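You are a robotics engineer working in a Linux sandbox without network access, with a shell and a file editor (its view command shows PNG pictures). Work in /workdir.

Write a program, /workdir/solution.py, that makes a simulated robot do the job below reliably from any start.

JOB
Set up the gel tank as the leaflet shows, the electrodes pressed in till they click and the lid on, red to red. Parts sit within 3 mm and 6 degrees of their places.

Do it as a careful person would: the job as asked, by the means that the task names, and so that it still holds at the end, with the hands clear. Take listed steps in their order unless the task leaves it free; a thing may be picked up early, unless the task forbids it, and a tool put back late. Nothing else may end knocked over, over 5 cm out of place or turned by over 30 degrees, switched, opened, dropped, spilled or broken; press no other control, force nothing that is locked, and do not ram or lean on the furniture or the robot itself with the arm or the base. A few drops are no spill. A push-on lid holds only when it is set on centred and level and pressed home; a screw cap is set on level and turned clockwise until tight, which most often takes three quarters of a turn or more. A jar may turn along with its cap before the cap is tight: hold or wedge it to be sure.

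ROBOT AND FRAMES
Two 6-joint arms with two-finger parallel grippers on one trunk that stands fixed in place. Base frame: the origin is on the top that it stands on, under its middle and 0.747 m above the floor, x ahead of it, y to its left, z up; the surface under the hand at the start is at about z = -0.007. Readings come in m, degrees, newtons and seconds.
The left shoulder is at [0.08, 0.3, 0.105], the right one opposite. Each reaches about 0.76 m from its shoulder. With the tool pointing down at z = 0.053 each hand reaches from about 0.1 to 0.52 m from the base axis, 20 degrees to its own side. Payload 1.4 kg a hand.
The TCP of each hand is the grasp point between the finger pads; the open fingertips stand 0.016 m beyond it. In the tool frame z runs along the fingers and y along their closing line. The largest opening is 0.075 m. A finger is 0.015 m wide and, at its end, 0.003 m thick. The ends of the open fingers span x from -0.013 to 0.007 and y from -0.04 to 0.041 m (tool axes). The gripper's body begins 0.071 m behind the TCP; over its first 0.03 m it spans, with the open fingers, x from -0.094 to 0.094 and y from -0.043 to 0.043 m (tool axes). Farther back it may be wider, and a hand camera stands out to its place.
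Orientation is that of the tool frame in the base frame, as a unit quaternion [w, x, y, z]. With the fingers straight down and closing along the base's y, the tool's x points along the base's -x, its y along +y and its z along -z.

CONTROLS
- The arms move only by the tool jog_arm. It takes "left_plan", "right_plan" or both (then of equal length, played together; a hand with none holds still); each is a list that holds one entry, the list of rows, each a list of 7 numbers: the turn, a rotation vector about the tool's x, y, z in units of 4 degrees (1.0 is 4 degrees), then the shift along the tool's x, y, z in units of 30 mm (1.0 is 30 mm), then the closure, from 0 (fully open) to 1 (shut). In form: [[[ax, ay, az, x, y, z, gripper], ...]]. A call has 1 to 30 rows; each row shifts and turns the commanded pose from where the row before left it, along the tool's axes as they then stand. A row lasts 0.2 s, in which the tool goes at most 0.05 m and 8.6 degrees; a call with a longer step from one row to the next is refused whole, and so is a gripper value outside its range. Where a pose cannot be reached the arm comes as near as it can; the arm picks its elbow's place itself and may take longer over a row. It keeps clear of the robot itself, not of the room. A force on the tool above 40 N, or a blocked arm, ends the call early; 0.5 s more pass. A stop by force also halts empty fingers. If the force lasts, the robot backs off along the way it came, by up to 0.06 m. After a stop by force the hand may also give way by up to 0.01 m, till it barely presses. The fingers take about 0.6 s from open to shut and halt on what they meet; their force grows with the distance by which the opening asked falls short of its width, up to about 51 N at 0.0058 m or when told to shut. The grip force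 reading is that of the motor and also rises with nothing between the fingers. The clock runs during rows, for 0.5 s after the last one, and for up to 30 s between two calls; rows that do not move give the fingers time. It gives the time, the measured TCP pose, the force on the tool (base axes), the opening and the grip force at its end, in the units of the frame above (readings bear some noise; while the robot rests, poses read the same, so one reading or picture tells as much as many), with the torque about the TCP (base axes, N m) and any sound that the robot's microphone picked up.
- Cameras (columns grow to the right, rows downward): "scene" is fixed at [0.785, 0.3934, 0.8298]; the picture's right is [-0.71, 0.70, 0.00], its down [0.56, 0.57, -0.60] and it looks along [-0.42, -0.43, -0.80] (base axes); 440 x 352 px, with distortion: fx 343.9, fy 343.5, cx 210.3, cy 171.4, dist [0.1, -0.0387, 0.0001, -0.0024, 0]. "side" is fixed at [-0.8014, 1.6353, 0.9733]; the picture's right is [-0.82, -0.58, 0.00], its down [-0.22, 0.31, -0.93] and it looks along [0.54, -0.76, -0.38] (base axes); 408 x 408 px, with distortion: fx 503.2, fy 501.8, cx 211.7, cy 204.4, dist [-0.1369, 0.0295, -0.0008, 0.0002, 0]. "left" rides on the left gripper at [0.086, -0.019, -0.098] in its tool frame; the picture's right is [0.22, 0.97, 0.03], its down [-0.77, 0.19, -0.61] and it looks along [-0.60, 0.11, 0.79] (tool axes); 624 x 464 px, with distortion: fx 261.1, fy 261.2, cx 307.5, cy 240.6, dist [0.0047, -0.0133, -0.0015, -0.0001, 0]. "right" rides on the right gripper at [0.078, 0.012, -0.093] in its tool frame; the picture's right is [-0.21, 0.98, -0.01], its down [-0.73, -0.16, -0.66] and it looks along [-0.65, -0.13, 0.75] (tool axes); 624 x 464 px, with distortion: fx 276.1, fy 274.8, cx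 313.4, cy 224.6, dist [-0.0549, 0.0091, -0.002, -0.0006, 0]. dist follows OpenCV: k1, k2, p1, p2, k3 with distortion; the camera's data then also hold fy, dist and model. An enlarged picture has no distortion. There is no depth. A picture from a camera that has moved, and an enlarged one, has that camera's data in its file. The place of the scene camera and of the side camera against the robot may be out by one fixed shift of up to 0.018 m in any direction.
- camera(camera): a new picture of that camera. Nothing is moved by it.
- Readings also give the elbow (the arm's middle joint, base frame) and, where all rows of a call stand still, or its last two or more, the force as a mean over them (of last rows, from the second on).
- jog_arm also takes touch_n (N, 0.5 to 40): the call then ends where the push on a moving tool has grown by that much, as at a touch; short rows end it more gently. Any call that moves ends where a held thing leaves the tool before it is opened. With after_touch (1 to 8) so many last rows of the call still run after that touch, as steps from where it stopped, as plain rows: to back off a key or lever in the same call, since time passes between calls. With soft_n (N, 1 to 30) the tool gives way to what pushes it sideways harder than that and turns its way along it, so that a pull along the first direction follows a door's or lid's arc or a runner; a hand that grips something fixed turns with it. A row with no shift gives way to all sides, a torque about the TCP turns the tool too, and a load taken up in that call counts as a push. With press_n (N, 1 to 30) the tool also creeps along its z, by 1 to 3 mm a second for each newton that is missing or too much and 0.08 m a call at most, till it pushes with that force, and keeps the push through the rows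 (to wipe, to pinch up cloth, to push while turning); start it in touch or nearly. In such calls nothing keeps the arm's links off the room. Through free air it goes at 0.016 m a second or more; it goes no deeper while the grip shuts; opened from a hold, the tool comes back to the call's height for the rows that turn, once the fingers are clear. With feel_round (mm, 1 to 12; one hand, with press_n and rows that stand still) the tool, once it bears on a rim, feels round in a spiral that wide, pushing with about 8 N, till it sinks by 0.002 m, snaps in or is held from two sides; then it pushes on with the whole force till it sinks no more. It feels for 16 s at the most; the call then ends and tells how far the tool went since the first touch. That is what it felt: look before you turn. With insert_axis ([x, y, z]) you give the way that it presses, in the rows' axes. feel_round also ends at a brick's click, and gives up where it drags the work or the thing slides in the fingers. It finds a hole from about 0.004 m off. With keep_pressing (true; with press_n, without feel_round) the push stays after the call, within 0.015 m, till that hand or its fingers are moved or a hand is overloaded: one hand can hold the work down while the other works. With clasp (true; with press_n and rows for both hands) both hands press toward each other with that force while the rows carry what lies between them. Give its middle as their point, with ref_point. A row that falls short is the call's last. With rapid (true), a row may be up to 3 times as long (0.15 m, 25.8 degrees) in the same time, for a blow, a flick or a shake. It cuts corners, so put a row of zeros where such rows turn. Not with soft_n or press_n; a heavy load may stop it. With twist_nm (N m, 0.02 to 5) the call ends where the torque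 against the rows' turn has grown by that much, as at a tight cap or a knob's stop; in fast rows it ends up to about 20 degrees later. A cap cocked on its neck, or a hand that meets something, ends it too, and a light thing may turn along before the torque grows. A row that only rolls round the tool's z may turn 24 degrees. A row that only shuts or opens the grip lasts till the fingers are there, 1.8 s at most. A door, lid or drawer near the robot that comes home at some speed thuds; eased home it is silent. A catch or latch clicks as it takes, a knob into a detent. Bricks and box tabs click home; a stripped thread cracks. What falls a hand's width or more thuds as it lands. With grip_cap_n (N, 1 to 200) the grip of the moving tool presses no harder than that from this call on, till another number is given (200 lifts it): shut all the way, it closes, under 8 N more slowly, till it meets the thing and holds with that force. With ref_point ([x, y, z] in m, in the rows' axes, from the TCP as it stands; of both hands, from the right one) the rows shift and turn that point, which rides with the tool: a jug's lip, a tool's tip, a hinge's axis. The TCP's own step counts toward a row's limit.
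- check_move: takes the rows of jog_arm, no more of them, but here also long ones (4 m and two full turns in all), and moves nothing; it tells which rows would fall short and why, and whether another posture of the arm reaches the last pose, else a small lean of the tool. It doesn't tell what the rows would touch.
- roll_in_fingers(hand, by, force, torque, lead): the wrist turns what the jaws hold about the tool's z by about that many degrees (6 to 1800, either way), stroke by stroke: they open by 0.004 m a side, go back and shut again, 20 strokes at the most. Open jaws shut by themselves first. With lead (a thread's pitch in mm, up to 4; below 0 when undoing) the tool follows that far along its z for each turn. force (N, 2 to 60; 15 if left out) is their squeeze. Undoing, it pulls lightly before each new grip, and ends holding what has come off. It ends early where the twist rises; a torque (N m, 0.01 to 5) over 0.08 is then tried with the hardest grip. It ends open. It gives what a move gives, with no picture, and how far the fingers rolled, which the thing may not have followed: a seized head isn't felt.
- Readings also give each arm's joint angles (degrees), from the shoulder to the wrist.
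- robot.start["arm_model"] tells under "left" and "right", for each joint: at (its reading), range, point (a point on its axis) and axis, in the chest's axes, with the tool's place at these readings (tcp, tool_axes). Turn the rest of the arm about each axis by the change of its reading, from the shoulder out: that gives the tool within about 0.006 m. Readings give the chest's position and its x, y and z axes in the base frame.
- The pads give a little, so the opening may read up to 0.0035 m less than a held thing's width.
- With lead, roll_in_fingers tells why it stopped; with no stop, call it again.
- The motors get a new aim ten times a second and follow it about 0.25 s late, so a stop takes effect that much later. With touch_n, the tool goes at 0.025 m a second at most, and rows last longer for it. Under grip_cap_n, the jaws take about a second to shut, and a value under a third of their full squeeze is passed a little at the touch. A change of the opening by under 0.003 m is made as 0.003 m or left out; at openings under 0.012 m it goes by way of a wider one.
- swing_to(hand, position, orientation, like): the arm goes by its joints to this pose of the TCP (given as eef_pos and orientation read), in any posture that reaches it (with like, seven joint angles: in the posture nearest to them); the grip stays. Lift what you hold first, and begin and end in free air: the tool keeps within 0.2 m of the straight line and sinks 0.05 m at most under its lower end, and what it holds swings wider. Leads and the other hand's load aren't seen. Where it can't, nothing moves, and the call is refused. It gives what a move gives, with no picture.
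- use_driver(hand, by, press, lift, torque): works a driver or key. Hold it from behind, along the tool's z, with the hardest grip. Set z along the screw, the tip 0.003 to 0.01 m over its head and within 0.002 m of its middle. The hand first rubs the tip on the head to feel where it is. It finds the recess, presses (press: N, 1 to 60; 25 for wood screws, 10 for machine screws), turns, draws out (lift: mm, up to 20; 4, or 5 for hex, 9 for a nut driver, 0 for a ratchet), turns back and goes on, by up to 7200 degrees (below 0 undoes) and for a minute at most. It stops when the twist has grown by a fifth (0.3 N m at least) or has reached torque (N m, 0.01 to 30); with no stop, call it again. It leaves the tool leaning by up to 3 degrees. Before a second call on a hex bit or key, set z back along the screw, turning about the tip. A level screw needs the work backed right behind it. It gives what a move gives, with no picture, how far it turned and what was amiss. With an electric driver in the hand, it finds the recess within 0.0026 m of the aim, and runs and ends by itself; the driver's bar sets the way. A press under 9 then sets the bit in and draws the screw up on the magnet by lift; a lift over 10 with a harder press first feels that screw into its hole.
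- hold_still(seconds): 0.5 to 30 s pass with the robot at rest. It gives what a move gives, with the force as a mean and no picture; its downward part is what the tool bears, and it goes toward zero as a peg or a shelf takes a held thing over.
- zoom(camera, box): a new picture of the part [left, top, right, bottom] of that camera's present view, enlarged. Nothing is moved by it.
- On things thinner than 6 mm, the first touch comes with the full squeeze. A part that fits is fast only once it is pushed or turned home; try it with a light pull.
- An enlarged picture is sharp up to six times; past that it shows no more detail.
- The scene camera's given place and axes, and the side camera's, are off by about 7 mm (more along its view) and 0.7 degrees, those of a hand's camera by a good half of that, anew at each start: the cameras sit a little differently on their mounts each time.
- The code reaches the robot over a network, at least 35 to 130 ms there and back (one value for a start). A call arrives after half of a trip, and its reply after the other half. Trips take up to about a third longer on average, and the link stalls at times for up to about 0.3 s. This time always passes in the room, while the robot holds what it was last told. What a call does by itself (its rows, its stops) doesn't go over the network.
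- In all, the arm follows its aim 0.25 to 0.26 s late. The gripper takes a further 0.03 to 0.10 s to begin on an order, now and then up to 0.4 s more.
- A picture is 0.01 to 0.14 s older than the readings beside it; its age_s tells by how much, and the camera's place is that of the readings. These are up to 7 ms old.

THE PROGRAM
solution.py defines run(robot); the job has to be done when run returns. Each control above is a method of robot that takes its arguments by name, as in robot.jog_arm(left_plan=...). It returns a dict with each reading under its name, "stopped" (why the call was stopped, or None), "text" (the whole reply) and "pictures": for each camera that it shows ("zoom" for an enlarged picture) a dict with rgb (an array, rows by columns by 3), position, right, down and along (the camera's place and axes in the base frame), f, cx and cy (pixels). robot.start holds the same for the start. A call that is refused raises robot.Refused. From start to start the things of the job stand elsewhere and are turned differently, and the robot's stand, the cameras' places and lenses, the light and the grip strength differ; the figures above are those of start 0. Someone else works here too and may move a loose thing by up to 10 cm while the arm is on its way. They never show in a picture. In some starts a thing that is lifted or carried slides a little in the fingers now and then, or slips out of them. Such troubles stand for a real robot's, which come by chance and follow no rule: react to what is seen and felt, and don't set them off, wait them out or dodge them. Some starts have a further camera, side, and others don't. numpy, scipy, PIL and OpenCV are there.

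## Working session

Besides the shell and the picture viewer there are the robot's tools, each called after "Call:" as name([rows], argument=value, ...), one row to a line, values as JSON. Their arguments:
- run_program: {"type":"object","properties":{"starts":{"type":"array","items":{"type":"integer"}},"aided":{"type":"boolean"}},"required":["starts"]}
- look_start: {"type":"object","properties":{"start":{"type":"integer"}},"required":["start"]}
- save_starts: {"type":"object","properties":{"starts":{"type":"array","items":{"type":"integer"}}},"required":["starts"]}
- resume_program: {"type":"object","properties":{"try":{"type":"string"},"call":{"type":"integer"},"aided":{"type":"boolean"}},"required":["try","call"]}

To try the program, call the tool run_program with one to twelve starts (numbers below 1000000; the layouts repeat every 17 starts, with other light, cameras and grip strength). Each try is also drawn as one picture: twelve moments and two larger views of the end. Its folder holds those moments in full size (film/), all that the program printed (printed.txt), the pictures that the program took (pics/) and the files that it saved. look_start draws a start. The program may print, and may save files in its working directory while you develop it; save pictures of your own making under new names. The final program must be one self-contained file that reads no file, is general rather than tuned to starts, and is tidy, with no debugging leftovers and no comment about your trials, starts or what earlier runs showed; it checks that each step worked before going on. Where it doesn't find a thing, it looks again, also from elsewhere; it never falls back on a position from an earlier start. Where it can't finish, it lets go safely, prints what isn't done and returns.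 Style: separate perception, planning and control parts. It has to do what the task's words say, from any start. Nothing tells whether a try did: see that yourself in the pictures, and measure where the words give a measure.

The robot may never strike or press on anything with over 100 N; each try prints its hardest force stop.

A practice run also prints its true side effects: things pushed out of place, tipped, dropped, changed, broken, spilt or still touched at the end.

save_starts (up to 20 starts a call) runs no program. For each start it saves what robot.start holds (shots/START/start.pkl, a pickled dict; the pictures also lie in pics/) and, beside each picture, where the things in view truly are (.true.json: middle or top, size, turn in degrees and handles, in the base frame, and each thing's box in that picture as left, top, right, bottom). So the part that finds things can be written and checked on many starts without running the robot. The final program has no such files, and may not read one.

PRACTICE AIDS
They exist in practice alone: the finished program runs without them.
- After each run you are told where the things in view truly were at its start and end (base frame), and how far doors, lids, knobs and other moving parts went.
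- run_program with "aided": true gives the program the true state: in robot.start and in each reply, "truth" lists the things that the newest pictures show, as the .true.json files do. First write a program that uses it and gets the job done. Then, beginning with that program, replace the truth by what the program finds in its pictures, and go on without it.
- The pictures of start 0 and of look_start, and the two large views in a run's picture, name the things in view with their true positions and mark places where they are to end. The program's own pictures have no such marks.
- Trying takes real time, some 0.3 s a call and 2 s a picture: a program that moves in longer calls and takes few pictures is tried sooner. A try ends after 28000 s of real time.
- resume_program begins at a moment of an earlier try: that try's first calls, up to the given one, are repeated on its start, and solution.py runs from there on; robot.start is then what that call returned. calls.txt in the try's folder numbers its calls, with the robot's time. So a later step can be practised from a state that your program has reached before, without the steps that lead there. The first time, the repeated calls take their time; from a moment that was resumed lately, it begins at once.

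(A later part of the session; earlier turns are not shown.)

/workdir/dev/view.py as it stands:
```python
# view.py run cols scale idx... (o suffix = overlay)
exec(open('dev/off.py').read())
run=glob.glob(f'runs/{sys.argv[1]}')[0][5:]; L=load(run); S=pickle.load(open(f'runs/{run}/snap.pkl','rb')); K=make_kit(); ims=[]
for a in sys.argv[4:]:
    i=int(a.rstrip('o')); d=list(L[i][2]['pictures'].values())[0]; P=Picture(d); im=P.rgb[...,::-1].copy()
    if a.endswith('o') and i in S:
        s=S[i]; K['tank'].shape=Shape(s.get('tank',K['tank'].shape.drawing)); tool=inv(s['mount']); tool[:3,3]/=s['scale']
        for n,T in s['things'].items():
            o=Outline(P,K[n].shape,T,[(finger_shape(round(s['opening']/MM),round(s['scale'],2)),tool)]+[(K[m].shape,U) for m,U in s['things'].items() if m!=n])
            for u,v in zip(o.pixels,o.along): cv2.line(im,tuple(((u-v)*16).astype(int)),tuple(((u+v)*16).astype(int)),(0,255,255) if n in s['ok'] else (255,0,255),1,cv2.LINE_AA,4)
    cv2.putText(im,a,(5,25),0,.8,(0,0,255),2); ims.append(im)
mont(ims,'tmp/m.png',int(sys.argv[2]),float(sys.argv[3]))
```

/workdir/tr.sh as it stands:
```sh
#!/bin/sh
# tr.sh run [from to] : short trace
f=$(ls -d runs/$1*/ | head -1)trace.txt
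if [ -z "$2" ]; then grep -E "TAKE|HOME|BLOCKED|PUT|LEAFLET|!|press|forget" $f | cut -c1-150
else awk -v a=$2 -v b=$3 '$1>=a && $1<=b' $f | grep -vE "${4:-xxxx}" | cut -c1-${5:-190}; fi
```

Call:
run_program(starts=[40,41,44,51,52,53,54,55])

```text
start 40: the program ran to its end; ended at 591 s after 368 calls; force stops 0; side effects: gt gate1 was dropped, not set down; picture: runs/020_start40/film.png
truly, at the start (base frame, m): gel tray middle [0.518, -0.3, 0.015], turned 177.0 degrees; casting gate middle [0.406, -0.434, 0.024], turned 95.0 degrees; casting gate middle [0.403, -0.492, 0.024], turned 59.0 degrees; blue gel comb middle [0.275, -0.442, 0.025], turned -88.0 degrees; green gel comb middle [0.271, -0.367, 0.021], turned 91.0 degrees; orange gel comb middle [0.273, -0.398, 0.025], turned 92.0 degrees; gel tank lid middle [0.4, 0.067, 0.029], turned 98.0 degrees; black electrode middle [0.256, 0.074, 0.037], turned -88.0 degrees; red electrode middle [0.263, 0.027, 0.037], turned 96.0 degrees; teal lab t-shirt middle [0.303, 0.346, 0.04], its own corners (two of the hem, then the upper outer ends) [[0.341, 0.445, -0.004], [0.324, 0.413, -0.004], [0.259, 0.442, 0.025], [0.273, 0.441, -0.002]], the middle of its top edge [0.283, 0.286, 0.072], 12% lying open; gel tank leaflet middle [0.601, 0.156, 0.127], turned -91.0 degrees; small gel pack middle [0.165, -0.654, -0.182]; yellow tube case middle [0.277, -0.65, -0.181], turned -118.0 degrees; orange tube case middle [0.372, -0.64, -0.181], turned -136.0 degrees; gel tank middle [0.272, -0.174, 0.026], turned -88.0 degrees; gel tank kit board middle [0.325, -0.172, 0.01], turned -88.0 degrees
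truly, at the end (base frame, m): gel tray middle [0.272, -0.173, 0.047], turned -88.0 degrees; casting gate middle [0.269, -0.119, 0.048], turned 92.0 degrees; casting gate middle [0.414, -0.441, 0.012], turned -27.0 degrees; blue gel comb middle [0.275, -0.442, 0.025], turned -88.0 degrees; green gel comb middle [0.271, -0.367, 0.021], turned 91.0 degrees; orange gel comb middle [0.273, -0.398, 0.025], turned 92.0 degrees; gel tank lid middle [0.4, 0.067, 0.029], turned 98.0 degrees; black electrode middle [0.268, -0.085, 0.049], turned -88.0 degrees; red electrode middle [0.275, -0.262, 0.049], turned 92.0 degrees; teal lab t-shirt middle [0.302, 0.346, 0.04], its own corners (two of the hem, then the upper outer ends) [[0.341, 0.445, -0.004], [0.324, 0.413, -0.005], [0.259, 0.442, 0.025], [0.273, 0.441, -0.002]], the middle of its top edge [0.283, 0.287, 0.073], 12% lying open; gel tank middle [0.272, -0.174, 0.026], turned -88.0 degrees; gel tank kit board middle [0.325, -0.172, 0.01], turned -88.0 degrees; gel tank leaflet middle [0.615, 0.156, 0.127], turned -92.0 degrees
Trouble with the second gate: stopped in row 8 (right hand): the held thing left the tool; the commanded pose is now the measured one.
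Trouble with the second gate: the second gate isn't where it was.
Not done, because the second gate is nowhere to be seen. Not in place: lid, blue comb, green comb, orange comb, second gate.
calls 369 cpu 57

start 41: the program ran to its end; ended at 446 s after 411 calls; force stops 0; side effects: none; picture: runs/020_start41/film.png
truly, at the start (base frame, m): gel tray middle [0.47, -0.299, 0.023], turned 50.0 degrees; casting gate middle [0.416, -0.374, 0.024], turned 111.0 degrees; casting gate middle [0.406, -0.421, 0.024], turned 99.0 degrees; blue gel comb middle [0.282, -0.392, 0.025], turned -88.0 degrees; green gel comb middle [0.279, -0.304, 0.025], turned 92.0 degrees; orange gel comb middle [0.281, -0.348, 0.025], turned 92.0 degrees; gel tank lid middle [0.371, 0.119, 0.029], turned 96.0 degrees; black electrode middle [0.263, 0.122, 0.037], turned -88.0 degrees; red electrode middle [0.266, 0.059, 0.037], turned 92.0 degrees; teal lab t-shirt middle [0.31, 0.395, 0.04], its own corners (two of the hem, then the upper outer ends) [[0.348, 0.494, -0.004], [0.331, 0.462, -0.004], [0.266, 0.491, 0.025], [0.28, 0.49, -0.002]], the middle of its top edge [0.29, 0.336, 0.073], 12% lying open; gel tank kit board middle [0.333, -0.123, 0.01], turned -88.0 degrees; gel tank leaflet middle [0.602, 0.215, 0.127], turned -84.0 degrees; gel tank middle [0.279, -0.125, 0.026], turned -88.0 degrees
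truly, at the end (base frame, m): gel tray middle [0.279, -0.126, 0.047], turned 92.0 degrees; casting gate middle [0.282, -0.181, 0.048], turned 92.0 degrees; casting gate middle [0.278, -0.07, 0.048], turned 92.0 degrees; blue gel comb middle [0.279, -0.097, 0.05], turned -88.0 degrees; green gel comb middle [0.28, -0.126, 0.05], turned 92.0 degrees; orange gel comb middle [0.281, -0.155, 0.05], turned 92.0 degrees; gel tank lid middle [0.278, -0.126, 0.069], turned -88.0 degrees; black electrode middle [0.276, -0.037, 0.049], turned -88.0 degrees; red electrode middle [0.283, -0.213, 0.049], turned 92.0 degrees; teal lab t-shirt middle [0.31, 0.393, 0.037], its own corners (two of the hem, then the upper outer ends) [[0.348, 0.494, -0.004], [0.331, 0.462, -0.004], [0.266, 0.489, 0.024], [0.28, 0.489, -0.002]], the middle of its top edge [0.291, 0.324, 0.061], 13% lying open; gel tank middle [0.279, -0.125, 0.026], turned -88.0 degrees; gel tank kit board middle [0.333, -0.123, 0.01], turned -88.0 degrees; gel tank leaflet middle [0.602, 0.215, 0.127], turned -84.0 degrees
calls 412 cpu 42

start 44: the program ran to its end; ended at 521 s after 428 calls; force stops 0; side effects: none; picture: runs/020_start44/film.png
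truly, at the start (base frame, m): gel tray middle [0.425, -0.218, 0.027], turned 70.0 degrees; casting gate middle [0.391, -0.401, 0.028], turned 104.0 degrees; casting gate middle [0.377, -0.432, 0.028], turned 94.0 degrees; blue gel comb middle [0.259, -0.407, 0.029], turned -87.0 degrees; green gel comb middle [0.254, -0.324, 0.029], turned 93.0 degrees; orange gel comb middle [0.246, -0.354, 0.026], turned -100.0 degrees; gel tank lid middle [0.353, 0.078, 0.033], turned 93.0 degrees; black electrode middle [0.232, 0.083, 0.04], turned -87.0 degrees; red electrode middle [0.235, 0.023, 0.04], turned 93.0 degrees; teal lab t-shirt middle [0.27, 0.368, 0.045], its own corners (two of the hem, then the upper outer ends) [[0.306, 0.468, 0.001], [0.29, 0.436, 0.001], [0.225, 0.463, 0.03], [0.239, 0.462, 0.004]], the middle of its top edge [0.251, 0.307, 0.077], 13% lying open; gel tank leaflet middle [0.539, 0.166, 0.132], turned -81.0 degrees; gel tank kit board middle [0.302, -0.15, 0.015], turned -87.0 degrees; gel tank middle [0.251, -0.152, 0.03], turned -87.0 degrees
truly, at the end (base frame, m): gel tray middle [0.252, -0.153, 0.05], turned 93.0 degrees; casting gate middle [0.255, -0.206, 0.051], turned 93.0 degrees; casting gate middle [0.249, -0.099, 0.051], turned 93.0 degrees; blue gel comb middle [0.251, -0.125, 0.053], turned -87.0 degrees; green gel comb middle [0.252, -0.153, 0.053], turned 93.0 degrees; orange gel comb middle [0.254, -0.181, 0.053], turned -87.0 degrees; gel tank lid middle [0.251, -0.153, 0.071], turned -87.0 degrees; black electrode middle [0.247, -0.068, 0.052], turned 93.0 degrees; red electrode middle [0.256, -0.237, 0.052], turned 93.0 degrees; teal lab t-shirt middle [0.27, 0.368, 0.045], its own corners (two of the hem, then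 the upper outer ends) [[0.306, 0.468, 0.001], [0.29, 0.436, 0.001], [0.225, 0.463, 0.03], [0.239, 0.462, 0.004]], the middle of its top edge [0.251, 0.307, 0.077], 13% lying open; gel tank middle [0.251, -0.152, 0.03], turned -87.0 degrees; gel tank kit board middle [0.302, -0.15, 0.015], turned -87.0 degrees; gel tank leaflet middle [0.539, 0.166, 0.132], turned -81.0 degrees
Trouble with the lid: stopped in row 3 (left hand): the held thing left the tool; the commanded pose is now the measured one.
Trouble with the lid: the tank isn't where it was.
calls 429 cpu 44

start 51: the program ran to its end; ended at 432 s after 404 calls; force stops 0; side effects: none; picture: runs/020_start51/film.png
truly, at the start (base frame, m): gel tray middle [0.552, -0.187, 0.014], turned -122.0 degrees; casting gate middle [0.438, -0.297, 0.022], turned 109.0 degrees; casting gate middle [0.432, -0.371, 0.022], turned 111.0 degrees; blue gel comb middle [0.323, -0.316, 0.023], turned -83.0 degrees; green gel comb middle [0.332, -0.257, 0.019], turned 105.0 degrees; orange gel comb middle [0.306, -0.245, 0.019], turned 108.0 degrees; gel tank lid middle [0.432, 0.017, 0.026], turned -93.0 degrees; black electrode middle [0.263, 0.176, 0.034], turned -83.0 degrees; red electrode middle [0.271, 0.116, 0.034], turned 97.0 degrees; gel tank leaflet middle [0.605, 0.253, 0.126], turned -84.0 degrees; teal lab t-shirt middle [0.283, 0.461, 0.039], its own corners (two of the hem, then the upper outer ends) [[0.313, 0.563, -0.005], [0.299, 0.53, -0.006], [0.232, 0.552, 0.024], [0.246, 0.553, -0.003]], the middle of its top edge [0.269, 0.4, 0.072], 12% lying open; gel tank kit board middle [0.35, -0.054, 0.008], turned -83.0 degrees; gel tank middle [0.299, -0.06, 0.024], turned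 -83.0 degrees; vacuum manifold kit board middle [0.494, 0.211, -0.181], turned -83.0 degrees; luer adapter middle [0.369, 0.514, -0.165], turned -83.0 degrees; luer adapter middle [0.424, 0.52, -0.165], turned -83.0 degrees
truly, at the end (base frame, m): gel tray middle [0.299, -0.06, 0.043], turned -83.0 degrees; casting gate middle [0.306, -0.113, 0.044], turned 97.0 degrees; casting gate middle [0.293, -0.007, 0.044], turned 97.0 degrees; blue gel comb middle [0.296, -0.032, 0.047], turned -84.0 degrees; green gel comb middle [0.3, -0.06, 0.047], turned 97.0 degrees; orange gel comb middle [0.303, -0.088, 0.047], turned 97.0 degrees; gel tank lid middle [0.298, -0.059, 0.065], turned -83.0 degrees; black electrode middle [0.289, 0.025, 0.046], turned -83.0 degrees; red electrode middle [0.309, -0.144, 0.046], turned 97.0 degrees; teal lab t-shirt middle [0.283, 0.461, 0.039], its own corners (two of the hem, then the upper outer ends) [[0.313, 0.563, -0.005], [0.299, 0.53, -0.006], [0.232, 0.552, 0.024], [0.246, 0.553, -0.003]], the middle of its top edge [0.269, 0.4, 0.072], 12% lying open; gel tank middle [0.299, -0.06, 0.024], turned -83.0 degrees; gel tank kit board middle [0.35, -0.054, 0.008], turned -83.0 degrees; gel tank leaflet middle [0.605, 0.253, 0.126], turned -84.0 degrees
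calls 405 cpu 43

start 52: the program ran to its end; ended at 442 s after 381 calls; force stops 0; side effects: none; picture: runs/020_start52/film.png
truly, at the start (base frame, m): gel tray middle [0.359, -0.267, 0.02], turned 92.0 degrees; casting gate middle [0.36, -0.456, 0.021], turned -67.0 degrees; casting gate middle [0.33, -0.516, 0.021], turned 80.0 degrees; blue gel comb middle [0.219, -0.439, 0.022], turned -94.0 degrees; green gel comb middle [0.205, -0.39, 0.018], turned 75.0 degrees; orange gel comb middle [0.224, -0.353, 0.022], turned 86.0 degrees; gel tank lid middle [0.366, 0.053, 0.026], turned -94.0 degrees; black electrode middle [0.253, 0.067, 0.034], turned -94.0 degrees; red electrode middle [0.257, 0.021, 0.034], turned 84.0 degrees; teal lab t-shirt middle [0.327, 0.337, 0.037], its own corners (two of the hem, then the upper outer ends) [[0.375, 0.432, -0.007], [0.355, 0.402, -0.007], [0.293, 0.437, 0.022], [0.307, 0.434, -0.005]], the middle of its top edge [0.302, 0.28, 0.07], 13% lying open; gel tank leaflet middle [0.584, 0.093, 0.124], turned -100.0 degrees
truly, at the end (base frame, m): gel tray middle [0.243, -0.178, 0.043], turned -94.0 degrees; casting gate middle [0.246, -0.123, 0.044], turned -94.0 degrees; casting gate middle [0.239, -0.232, 0.044], turned 86.0 degrees; blue gel comb middle [0.245, -0.149, 0.047], turned -94.0 degrees; green gel comb middle [0.243, -0.178, 0.047], turned 86.0 degrees; orange gel comb middle [0.242, -0.206, 0.047], turned 86.0 degrees; gel tank lid middle [0.243, -0.178, 0.066], turned -94.0 degrees; black electrode middle [0.249, -0.09, 0.045], turned 87.0 degrees; red electrode middle [0.237, -0.264, 0.045], turned 86.0 degrees; teal lab t-shirt middle [0.327, 0.337, 0.038], its own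 corners (two of the hem, then the upper outer ends) [[0.375, 0.431, -0.007], [0.355, 0.402, -0.007], [0.293, 0.437, 0.022], [0.307, 0.434, -0.004]], the middle of its top edge [0.301, 0.28, 0.071], 13% lying open; gel tank middle [0.243, -0.177, 0.023], turned -94.0 degrees; gel tank kit board middle [0.295, -0.181, 0.007], turned -94.0 degrees; gel tank leaflet middle [0.584, 0.093, 0.124], turned -100.0 degrees
calls 382 cpu 39

start 53: the program ran to its end; ended at 474 s after 407 calls; force stops 0; side effects: none; picture: runs/020_start53/film.png
truly, at the start (base frame, m): gel tray middle [0.427, -0.318, 0.02], turned -170.0 degrees; casting gate middle [0.373, -0.47, 0.021], turned 89.0 degrees; casting gate middle [0.384, -0.51, 0.021], turned 62.0 degrees; blue gel comb middle [0.249, -0.453, 0.022], turned -91.0 degrees; green gel comb middle [0.251, -0.367, 0.022], turned 89.0 degrees; orange gel comb middle [0.265, -0.385, 0.018], turned 89.0 degrees; gel tank lid middle [0.38, 0.031, 0.025], turned 97.0 degrees; black electrode middle [0.261, 0.054, 0.033], turned -91.0 degrees; red electrode middle [0.259, -0.008, 0.033], turned 89.0 degrees; teal lab t-shirt middle [0.322, 0.327, 0.037], its own corners (two of the hem, then the upper outer ends) [[0.366, 0.424, -0.007], [0.348, 0.393, -0.007], [0.285, 0.425, 0.022], [0.298, 0.424, -0.005]], the middle of its top edge [0.3, 0.269, 0.07], 13% lying open; gel tank leaflet middle [0.579, 0.097, 0.124], turned -94.0 degrees
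truly, at the end (base frame, m): gel tray middle [0.262, -0.19, 0.043], turned -92.0 degrees; casting gate middle [0.264, -0.135, 0.044], turned 89.0 degrees; casting gate middle [0.261, -0.244, 0.044], turned 89.0 degrees; blue gel comb middle [0.263, -0.162, 0.046], turned -92.0 degrees; green gel comb middle [0.263, -0.19, 0.046], turned 88.0 degrees; orange gel comb middle [0.262, -0.219, 0.046], turned 88.0 degrees; gel tank lid middle [0.261, -0.19, 0.065], turned -92.0 degrees; black electrode middle [0.264, -0.103, 0.045], turned -91.0 degrees; red electrode middle [0.26, -0.277, 0.045], turned 89.0 degrees; teal lab t-shirt middle [0.322, 0.327, 0.037], its own corners (two of the hem, then the upper outer ends) [[0.366, 0.424, -0.007], [0.348, 0.393, -0.008], [0.285, 0.425, 0.021], [0.298, 0.423, -0.005]], the middle of its top edge [0.299, 0.27, 0.07], 12% lying open; gel tank middle [0.262, -0.19, 0.023], turned -91.0 degrees; gel tank kit board middle [0.314, -0.191, 0.006], turned -91.0 degrees; gel tank leaflet middle [0.579, 0.097, 0.124], turned -94.0 degrees
calls 408 cpu 43

start 54: the program ran to its end; ended at 627 s after 490 calls; force stops 0; side effects: none; picture: runs/020_start54/film.png
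truly, at the start (base frame, m): gel tray middle [0.561, -0.551, 0.014], turned 154.0 degrees; casting gate middle [0.422, -0.433, 0.023], turned 63.0 degrees; casting gate middle [0.434, -0.481, 0.023], turned 95.0 degrees; blue gel comb middle [0.3, -0.435, 0.024], turned -85.0 degrees; green gel comb middle [0.296, -0.355, 0.02], turned 95.0 degrees; orange gel comb middle [0.278, -0.381, 0.02], turned -93.0 degrees; gel tank lid middle [0.388, 0.091, 0.027], turned 95.0 degrees; black electrode middle [0.258, 0.092, 0.036], turned -85.0 degrees; red electrode middle [0.263, 0.028, 0.036], turned 95.0 degrees; teal lab t-shirt middle [0.295, 0.36, 0.038], its own corners (two of the hem, then the upper outer ends) [[0.329, 0.461, -0.006], [0.313, 0.428, -0.007], [0.247, 0.454, 0.023], [0.261, 0.453, -0.004]], the middle of its top edge [0.278, 0.3, 0.071], 12% lying open; gel tank leaflet middle [0.576, 0.185, 0.125], turned -89.0 degrees; manifold base middle [0.56, 0.098, -0.152], turned -85.0 degrees; vacuum manifold kit board middle [0.495, 0.102, -0.182], turned -85.0 degrees
truly, at the end (base frame, m): gel tray middle [0.285, -0.161, 0.046], turned -85.0 degrees; casting gate middle [0.28, -0.104, 0.047], turned 95.0 degrees; casting gate middle [0.29, -0.217, 0.047], turned 95.0 degrees; blue gel comb middle [0.284, -0.132, 0.05], turned -86.0 degrees; green gel comb middle [0.286, -0.161, 0.05], turned 94.0 degrees; orange gel comb middle [0.289, -0.191, 0.05], turned -86.0 degrees; gel tank lid middle [0.285, -0.162, 0.069], turned -86.0 degrees; black electrode middle [0.278, -0.07, 0.048], turned 94.0 degrees; red electrode middle [0.292, -0.251, 0.048], turned 95.0 degrees; teal lab t-shirt middle [0.295, 0.359, 0.036], its own corners (two of the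 hem, then the upper outer ends) [[0.329, 0.461, -0.006], [0.313, 0.428, -0.007], [0.248, 0.452, 0.021], [0.261, 0.453, -0.004]], the middle of its top edge [0.279, 0.292, 0.063], 13% lying open; gel tank middle [0.285, -0.161, 0.025], turned -85.0 degrees; gel tank kit board middle [0.34, -0.157, 0.008], turned -85.0 degrees; gel tank leaflet middle [0.577, 0.185, 0.125], turned -89.0 degrees
truly, parts that move: teal sample box lid flap turns from 90 (shut) to 0 (open) degrees: 0 at the start, 0 to 0 on the way, 0 at the end
Trouble with the second gate: the second gate isn't where it was.
Trouble with the second gate: the second gate isn't where it was.
calls 491 cpu 57

start 55: the program ran to its end; ended at 546 s after 436 calls; force stops 0; side effects: none; picture: runs/020_start55/film.png
truly, at the start (base frame, m): gel tray middle [0.476, -0.252, 0.023], turned -55.0 degrees; casting gate middle [0.375, -0.391, 0.026], turned -120.0 degrees; casting gate middle [0.399, -0.43, 0.026], turned 83.0 degrees; blue gel comb middle [0.268, -0.385, 0.027], turned -91.0 degrees; green gel comb middle [0.26, -0.314, 0.023], turned 99.0 degrees; orange gel comb middle [0.269, -0.341, 0.027], turned 89.0 degrees; gel tank lid middle [0.429, 0.107, 0.03], turned 104.0 degrees; black electrode middle [0.28, 0.137, 0.038], turned -91.0 degrees; red electrode middle [0.288, 0.084, 0.038], turned 101.0 degrees; teal lab t-shirt middle [0.343, 0.402, 0.04], its own corners (two of the hem, then the upper outer ends) [[0.387, 0.499, -0.003], [0.369, 0.469, -0.003], [0.306, 0.501, 0.026], [0.319, 0.499, -0.001]], the middle of its top edge [0.32, 0.343, 0.073], 13% lying open; gel tank kit board middle [0.335, -0.116, 0.011], turned -91.0 degrees; gel tank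 middle [0.281, -0.115, 0.028], turned -91.0 degrees; gel tank leaflet middle [0.632, 0.155, 0.128], turned -92.0 degrees
truly, at the end (base frame, m): gel tray middle [0.281, -0.115, 0.048], turned 89.0 degrees; casting gate middle [0.28, -0.171, 0.049], turned -92.0 degrees; casting gate middle [0.283, -0.058, 0.049], turned 89.0 degrees; blue gel comb middle [0.282, -0.086, 0.052], turned -91.0 degrees; green gel comb middle [0.282, -0.115, 0.052], turned 89.0 degrees; orange gel comb middle [0.281, -0.145, 0.052], turned 89.0 degrees; gel tank lid middle [0.281, -0.115, 0.071], turned -91.0 degrees; black electrode middle [0.283, -0.025, 0.051], turned -91.0 degrees; red electrode middle [0.279, -0.204, 0.051], turned 89.0 degrees; teal lab t-shirt middle [0.343, 0.403, 0.041], its own corners (two of the hem, then the upper outer ends) [[0.387, 0.499, -0.003], [0.369, 0.469, -0.004], [0.306, 0.501, 0.026], [0.319, 0.499, -0.001]], the middle of its top edge [0.32, 0.344, 0.073], 13% lying open; gel tank middle [0.281, -0.115, 0.028], turned -91.0 degrees; gel tank kit board middle [0.335, -0.116, 0.011], turned -91.0 degrees; gel tank leaflet middle [0.632, 0.155, 0.128], turned -92.0 degrees
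Trouble with the second gate: stopped in row 6 (right hand): the held thing left the tool; the commanded pose is now the measured one.
calls 437 cpu 44
```

```bash
cd /workdir && export OMP_NUM_THREADS=1 && for r in 40 44 55; do n=$(grep -m1 "left the tool" runs/020_start$r/trace.txt | cut -d' ' -f1); echo "== $r $n"; ./tr.sh 020_start$r $((n-5)) $((n+12)) xxx 170; done
```

```text
== 40 201
196   move r 1 [ 399. -490.   43.] err [-0.5 -0.1  0.1 -0.   0.1 -0. ] f [-0.6, 0.2, -1.4]  
197   grip 0.0049 58.3 [ 398.3 -490.    43.9] f [0.6, -0.4, -0.1] 
198   move r 4 [ 398. -490.   74.] err [ 1.   0.2 -2.5  0.1  0.3  0. ] f [0.1, 0.3, 0.0]  
199    look r secon+0.58/54(1.0,0.3)
200    zoom r secon+0.63/72(0.3,0.3)
200   in hand [ 0.2 -0.1  0.1  0.2 -0.  -0.1]
201   ! follow Setback('stopped in row 8 (right hand): the held thing left the tool; the commanded pose is now the measured one')
202   forget second gate 10 [ 403. -421.  114.]
203   move r 5 [ 393. -431.  141.] err [-0.5  2.2  3.4 -0.1 -0.3 -0. ] f [-0.1, 0.6, 0.4]  
204    look r 
205   move r 8 [ 393. -301.  141.] err [-0.1  0.9  0.7  0.3  0.2  0.4] f [1.0, -0.2, 0.9]  
206    look r secon-0.20/73
207   move r 11 [ 273. -431.  141.] err [-1.8 -0.8 -1.8 -0.4  0.2 -0. ] f [0.3, 0.6, 0.2]  
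208    look r secon-0.45/47 blue+0.44/70(2.9,1.0) green+0.43/69(2.6,0.7) orang+0.55/47(3.6,1.6)
209   move r 16 [ 393. -561.  141.] err [-1.3 -1.9  1.3  0.1  0.  -0.5] f [-0.6, 2.2, -2.0]  
210    look r secon-0.33/68
211   move r 19 [ 273. -301.  141.] err [-1.9 -0.5 -0.2  0.3  0.2 -0. ] f [0.8, -0.8, 0.3]  
212    look r secon-0.18/78 tank+0.58/218(1.6,0.6) blue+0.44/79(1.0,0.3) green+0.43/67(0.6,0.5) orang+0.32/77(0.4,0.6)
213   move r 16 [ 273. -561.  141.] err [-4.7  1.8 -0.2 -0.3  0.6  0.1] f [-0.8, 1.0, -0.5]  
== 44 344
339   move l 1 [353.  83.  56.] err [-0.3  0.2 -0.8 -0.1  0.   0.2] f [0.8, -0.2, -0.5]  
340   grip 0.0124 56.9 [353.   83.8  55.5] f [0.4, 0.9, 0.0] 
341   move l 4 [353.  84.  86.] err [-1.6  0.7 -3.1  0.4  0.6 -0.3] f [0.3, 1.6, -2.1]  
342    look l tank+0.39/41(0.5,0.4) lid+0.64/74(0.7,0.2)
343    zoom l lid+0.59/88(0.3,0.1)
343   in hand [-0.8 -0.2  1.  -0.1 -0.2 -0.1]
343 PUT lid [374. -19.   5.] 108
344   ! follow Setback('stopped in row 3 (left hand): the held thing left the tool; the commanded pose is now the measured one')
344   ! put_down Setback('stopped in row 3 (left hand): the held thing left the tool; the commanded pose is now the measured one')
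345   forget lid 24 [352.  78.  81.]
346   move l 14 [372.  87. 145.] err [ 2.   0.4  2.4 -0.6 -0.8 -0. ] f [-1.8, 0.2, -1.4]  
347    look l 
347   found lid [351.  82.   6.] 93 up 1.00
348    zoom l lid+0.74/115(0.4,0.1)
349   move l 10 [252.  87. 145.] err [-0.3  1.7 -1.8  0.4  0.1  0.2] f [1.3, -0.5, 0.9]  
350    look l tank+0.44/130(2.2,0.6) lid+0.65/100(1.7,0.5)
350 TAKE lid left lean -12 open 27 [350.  81.   6.]
351   move l 16 [391.  88. 121.] err [-0.4  1.3  0.6  0.2 -0.   0.2] f [-0.7, 0.7, -0.4]  
352    look l tank+0.40/64(1.7,0.7) lid+0.71/80(1.4,0.9)
353    zoom l lid+0.76/106(0.2,0.3)
354   move l 4 [350.  84. 121.] err [-1.2 -0.8 -2.8  0.1  0.2 -0.1] f [1.6, -0.8, 0.4]  
355   move l 3 [350.  84.  84.] err [-0.8  1.3 -2.2  0.1 -0.1 -0. ] f [0.9, -1.0, 0.6]  
356   move l 1 [350.  84.  84.] err [-0.3 -0.6 -2.7 -0.1  0.2 -0. ] f [-4.2, 1.2, -1.8]  
== 55 214
209   move r 1 [ 374. -391.   46.] err [-0.4 -0.5 -0.1  0.  -0.1  0. ] f [-1.8, 0.8, -2.1]  
210   grip 0.0049 50.9 [ 373.5 -391.7   46.2] f [0.1, 1.4, 0.3] 
211   move r 4 [ 374. -392.   76.] err [-0.4  0.2 -1.2 -0.   0.1 -0. ] f [-0.2, 0.1, -1.1]  
212    look r blue+0.43/79(1.3,0.5) orang+0.55/25(1.6,2.4) secon+0.48/64(5.3,2.2)
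213    zoom r secon+0.59/97(1.0,0.9)
213   in hand [ 0.4  1.   0.9  0.4 -0.2 -0.6]
214   ! follow Setback('stopped in row 6 (right hand): the held thing left the tool; the commanded pose is now the measured one')
215   forget second gate 10 [ 376. -360.  103.]
216   move r 6 [ 402. -375.  142.] err [-0.4  1.3  1.8 -0.1 -0.2 -0.2] f [-2.4, 0.8, -1.6]  
217    look r blue-0.39/22
218   move r 11 [ 282. -375.  142.] err [ 0.3  0.1  0.1 -0.2  0.1  0.3] f [1.1, -0.1, 0.1]  
219    look r secon-0.25/70 tank+0.45/202(2.3,0.8) blue+0.41/61(2.3,1.3) green+0.39/58(3.1,1.3) orang+0.48/60(5.1,2.2)
220   move r 11 [ 402. -245.  142.] err [-0.8  0.5  0.2  0.3  0.1 -0.1] f [-4.4, -0.6, -1.8]  
221    look r secon-0.26/89 tank+0.54/201(0.4,0.4) lid+0.63/50(3.3,0.7) blue+0.48/47(0.7,0.7) green-0.38/21 orang+0.37/53(1.5,0.6)
221   found second gate [ 381. -396.    2.] -120 up 1.00
222    zoom r secon+0.64/120(0.7,1.1)
223   move r 13 [ 402. -506.  142.] err [ 1.2 -0.9  0.3 -0.3  0.   0.1] f [-2.0, 0.8, -0.9]  
224    look r secon+0.45/70(3.7,1.5)
224 TAKE second gate right lean -6 open 20 [ 382. -397.    2.]
225   move r 11 [ 359. -430.  117.] err [ 0.9 -0.2 -1.  -0.3  0.   0.3] f [1.1, -0.8, -0.1]  
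226    look r blue+0.45/31(4.5,2.6) secon+0.49/71(1.2,1.2)
```

View /workdir/runs/020_start40/film.png

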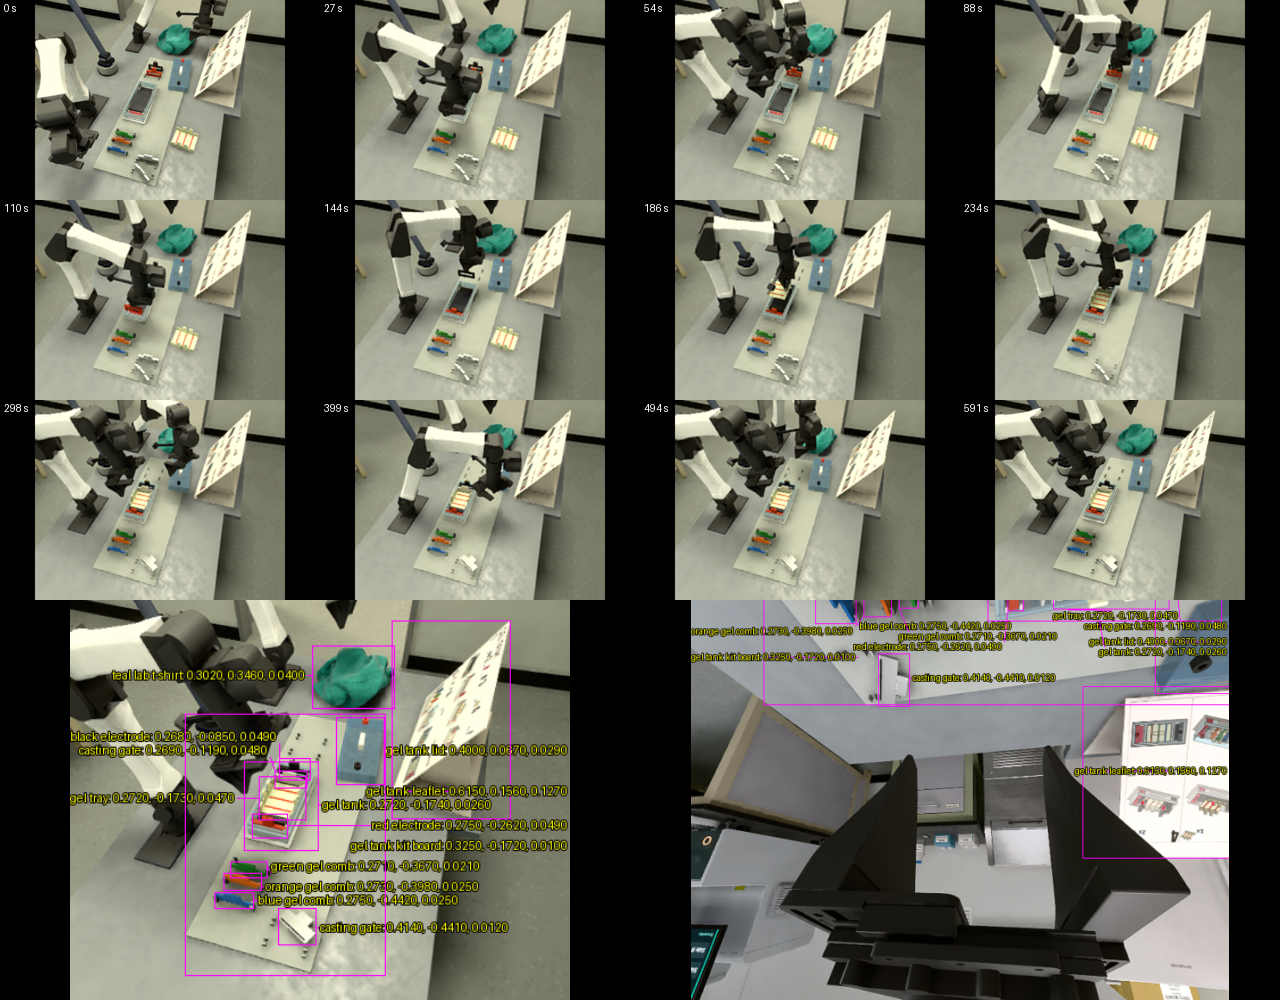

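```bash
cd /workdir && export OMP_NUM_THREADS=1
grep -E "found|TAKE|forget|!" runs/020_start40/trace.txt | awk '$1>200' | cut -c1-120 | head -30; grep -E "found|TAKE|forget|!" runs/020_start54/trace.txt | grep -i second| cut -c1-120 | head -30; python3 dev/view.py 020_start40 2 .8 204 206 208 210
```

```text
201   ! follow Setback('stopped in row 8 (right hand): the held thing left the tool; the commanded pose is now the measu
202   forget second gate 10 [ 403. -421.  114.]
236   found second gate [ 408. -450.   -0.] 68 up 1.00
248   found second gate [563.  12.  -0.] -179 up 1.00
253   forget second gate 1 [562.  14.   1.]
253   found second gate [557.  -2.   3.] -4 up 1.00
273   forget second gate 1 [556.  -3.   4.]
276   found second gate [559.  11.   5.] -180 up 1.00
281   forget second gate 1 [560.  11.   5.]
281   found second gate [512. 198.   3.] -179 up 1.00
284 TAKE second gate left lean 6 open 20 [513. 198.   2.]
287   forget second gate 2 [513. 198.   2.]
287   ! take Setback("the second gate isn't where it was")
315   found second gate [570. -13.  -0.] -2 up 1.00
322   forget second gate 1 [572. -13.  -2.]
337   found second gate [ 408. -450.   -1.] 69 up 1.00
356   found second gate [ 688. -221.    3.] 2 up 1.00
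27   found second gate [ 437. -485.   -3.] 94 up 1.00
219 TAKE second gate right lean -6 open 20 [ 436. -484.   -1.]
228   forget second gate 8 [ 436. -483.   -1.]
228   ! take Setback("the second gate isn't where it was")
239   found second gate [ 664. -238.   -1.] 4 up 1.00
250   forget second gate 1 [ 666. -238.   -2.]
261   found second gate [ 438. -482.   -4.] -85 up 1.00
268 TAKE second gate right lean -6 open 20 [ 437. -483.   -3.]
275   forget second gate 4 [ 436. -485.   -3.]
275   ! take Setback("the second gate isn't where it was")
285   found second gate [ 436. -485.   -4.] 95 up 1.00
290 TAKE second gate right lean -6 open 20 [ 436. -484.   -2.]
```

View /workdir/tmp/m.png

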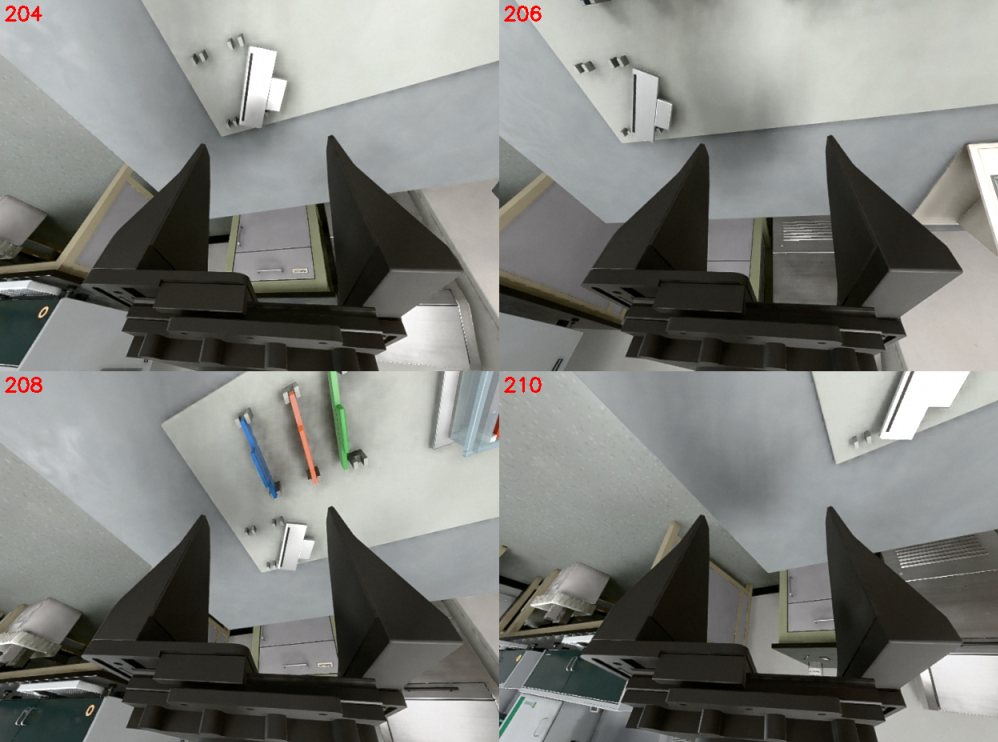

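```bash
cd /workdir && export OMP_NUM_THREADS=1 && ./tr.sh 020_start54 219 229 xxx 150; ./tr.sh 020_start54 268 276 xxx 150; python3 dev/view.py 020_start54 3 .6 221o 222o 227o 228o 274o 275o
```

```text
219    zoom r first+0.44/76(0.9,0.5)
219 TAKE second gate right lean -6 open 20 [ 436. -484.   -1.]
220   move r 20 [ 430. -445.  113.] err [ 2.6 -1.   7.9 -0.  -0.6 -0.2] f [-2.0, 0.7, -0.3]  
221    look r secon-0.36/74
222    zoom r secon+0.53/118(0.7,1.3)
223   move r 4 [ 433. -484.  113.] err [-1.3  0.7  1.8  0.1 -0.2  0. ] f [-2.5, 0.5, -0.6]  
224   move r 4 [ 433. -484.   71.] err [-0.3  0.4 -4.6  0.2  0.3  0.1] f [1.7, -1.2, 0.1]  
225   move r 1 [ 433. -484.   71.] err [-1.4  0.4 -2.1  0.3  0.5  0. ] f [-0.8, 0.0, -1.0]  
226   move r 1 [ 433. -484.   71.] err [ 0.4  0.1 -0.2 -0.2 -0.1  0.1] f [-0.2, -0.4, 0.3]  
227    look r secon+0.49/77(6.2,1.4)
228    zoom r secon-0.36/119
228   forget second gate 8 [ 436. -483.   -1.]
228   ! take Setback("the second gate isn't where it was")
229   move r 8 [ 406. -423.  138.] err [ 1.7 -1.5 -0.2 -0.4  0.1  0.2] f [2.5, -0.2, 0.9]  
268    look r secon+0.66/49(3.9,1.1) tank+0.48/193(1.2,0.3) lid+0.54/86(2.5,0.2)
268 TAKE second gate right lean -6 open 20 [ 437. -483.   -3.]
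269   move r 13 [ 438. -523.  113.] err [-0.7  1.3  4.1  0.3  0.1 -0. ] f [-1.8, 0.4, -0.7]  
270    look r secon+0.38/73(5.9,1.9)
271    zoom r secon+0.51/113(4.8,1.0)
272   move r 4 [ 433. -483.  113.] err [ 1.1  2.9 -2.4  0.4  0.2 -0.1] f [1.4, -1.3, 0.0]  
273   move r 4 [ 433. -483.   70.] err [-0.5 -1.1 -0.5 -0.   0.5  0.1] f [0.9, -0.1, 0.2]  
274    look r secon+0.46/71(5.0,1.4)
275    zoom r secon-0.33/119
275   forget second gate 4 [ 436. -485.   -3.]
275   ! take Setback("the second gate isn't where it was")
276   move r 8 [ 405. -422.  138.] err [ 3.3 -0.1 -0.7 -0.1 -0.   0.2] f [1.1, -0.5, 0.9]  
```

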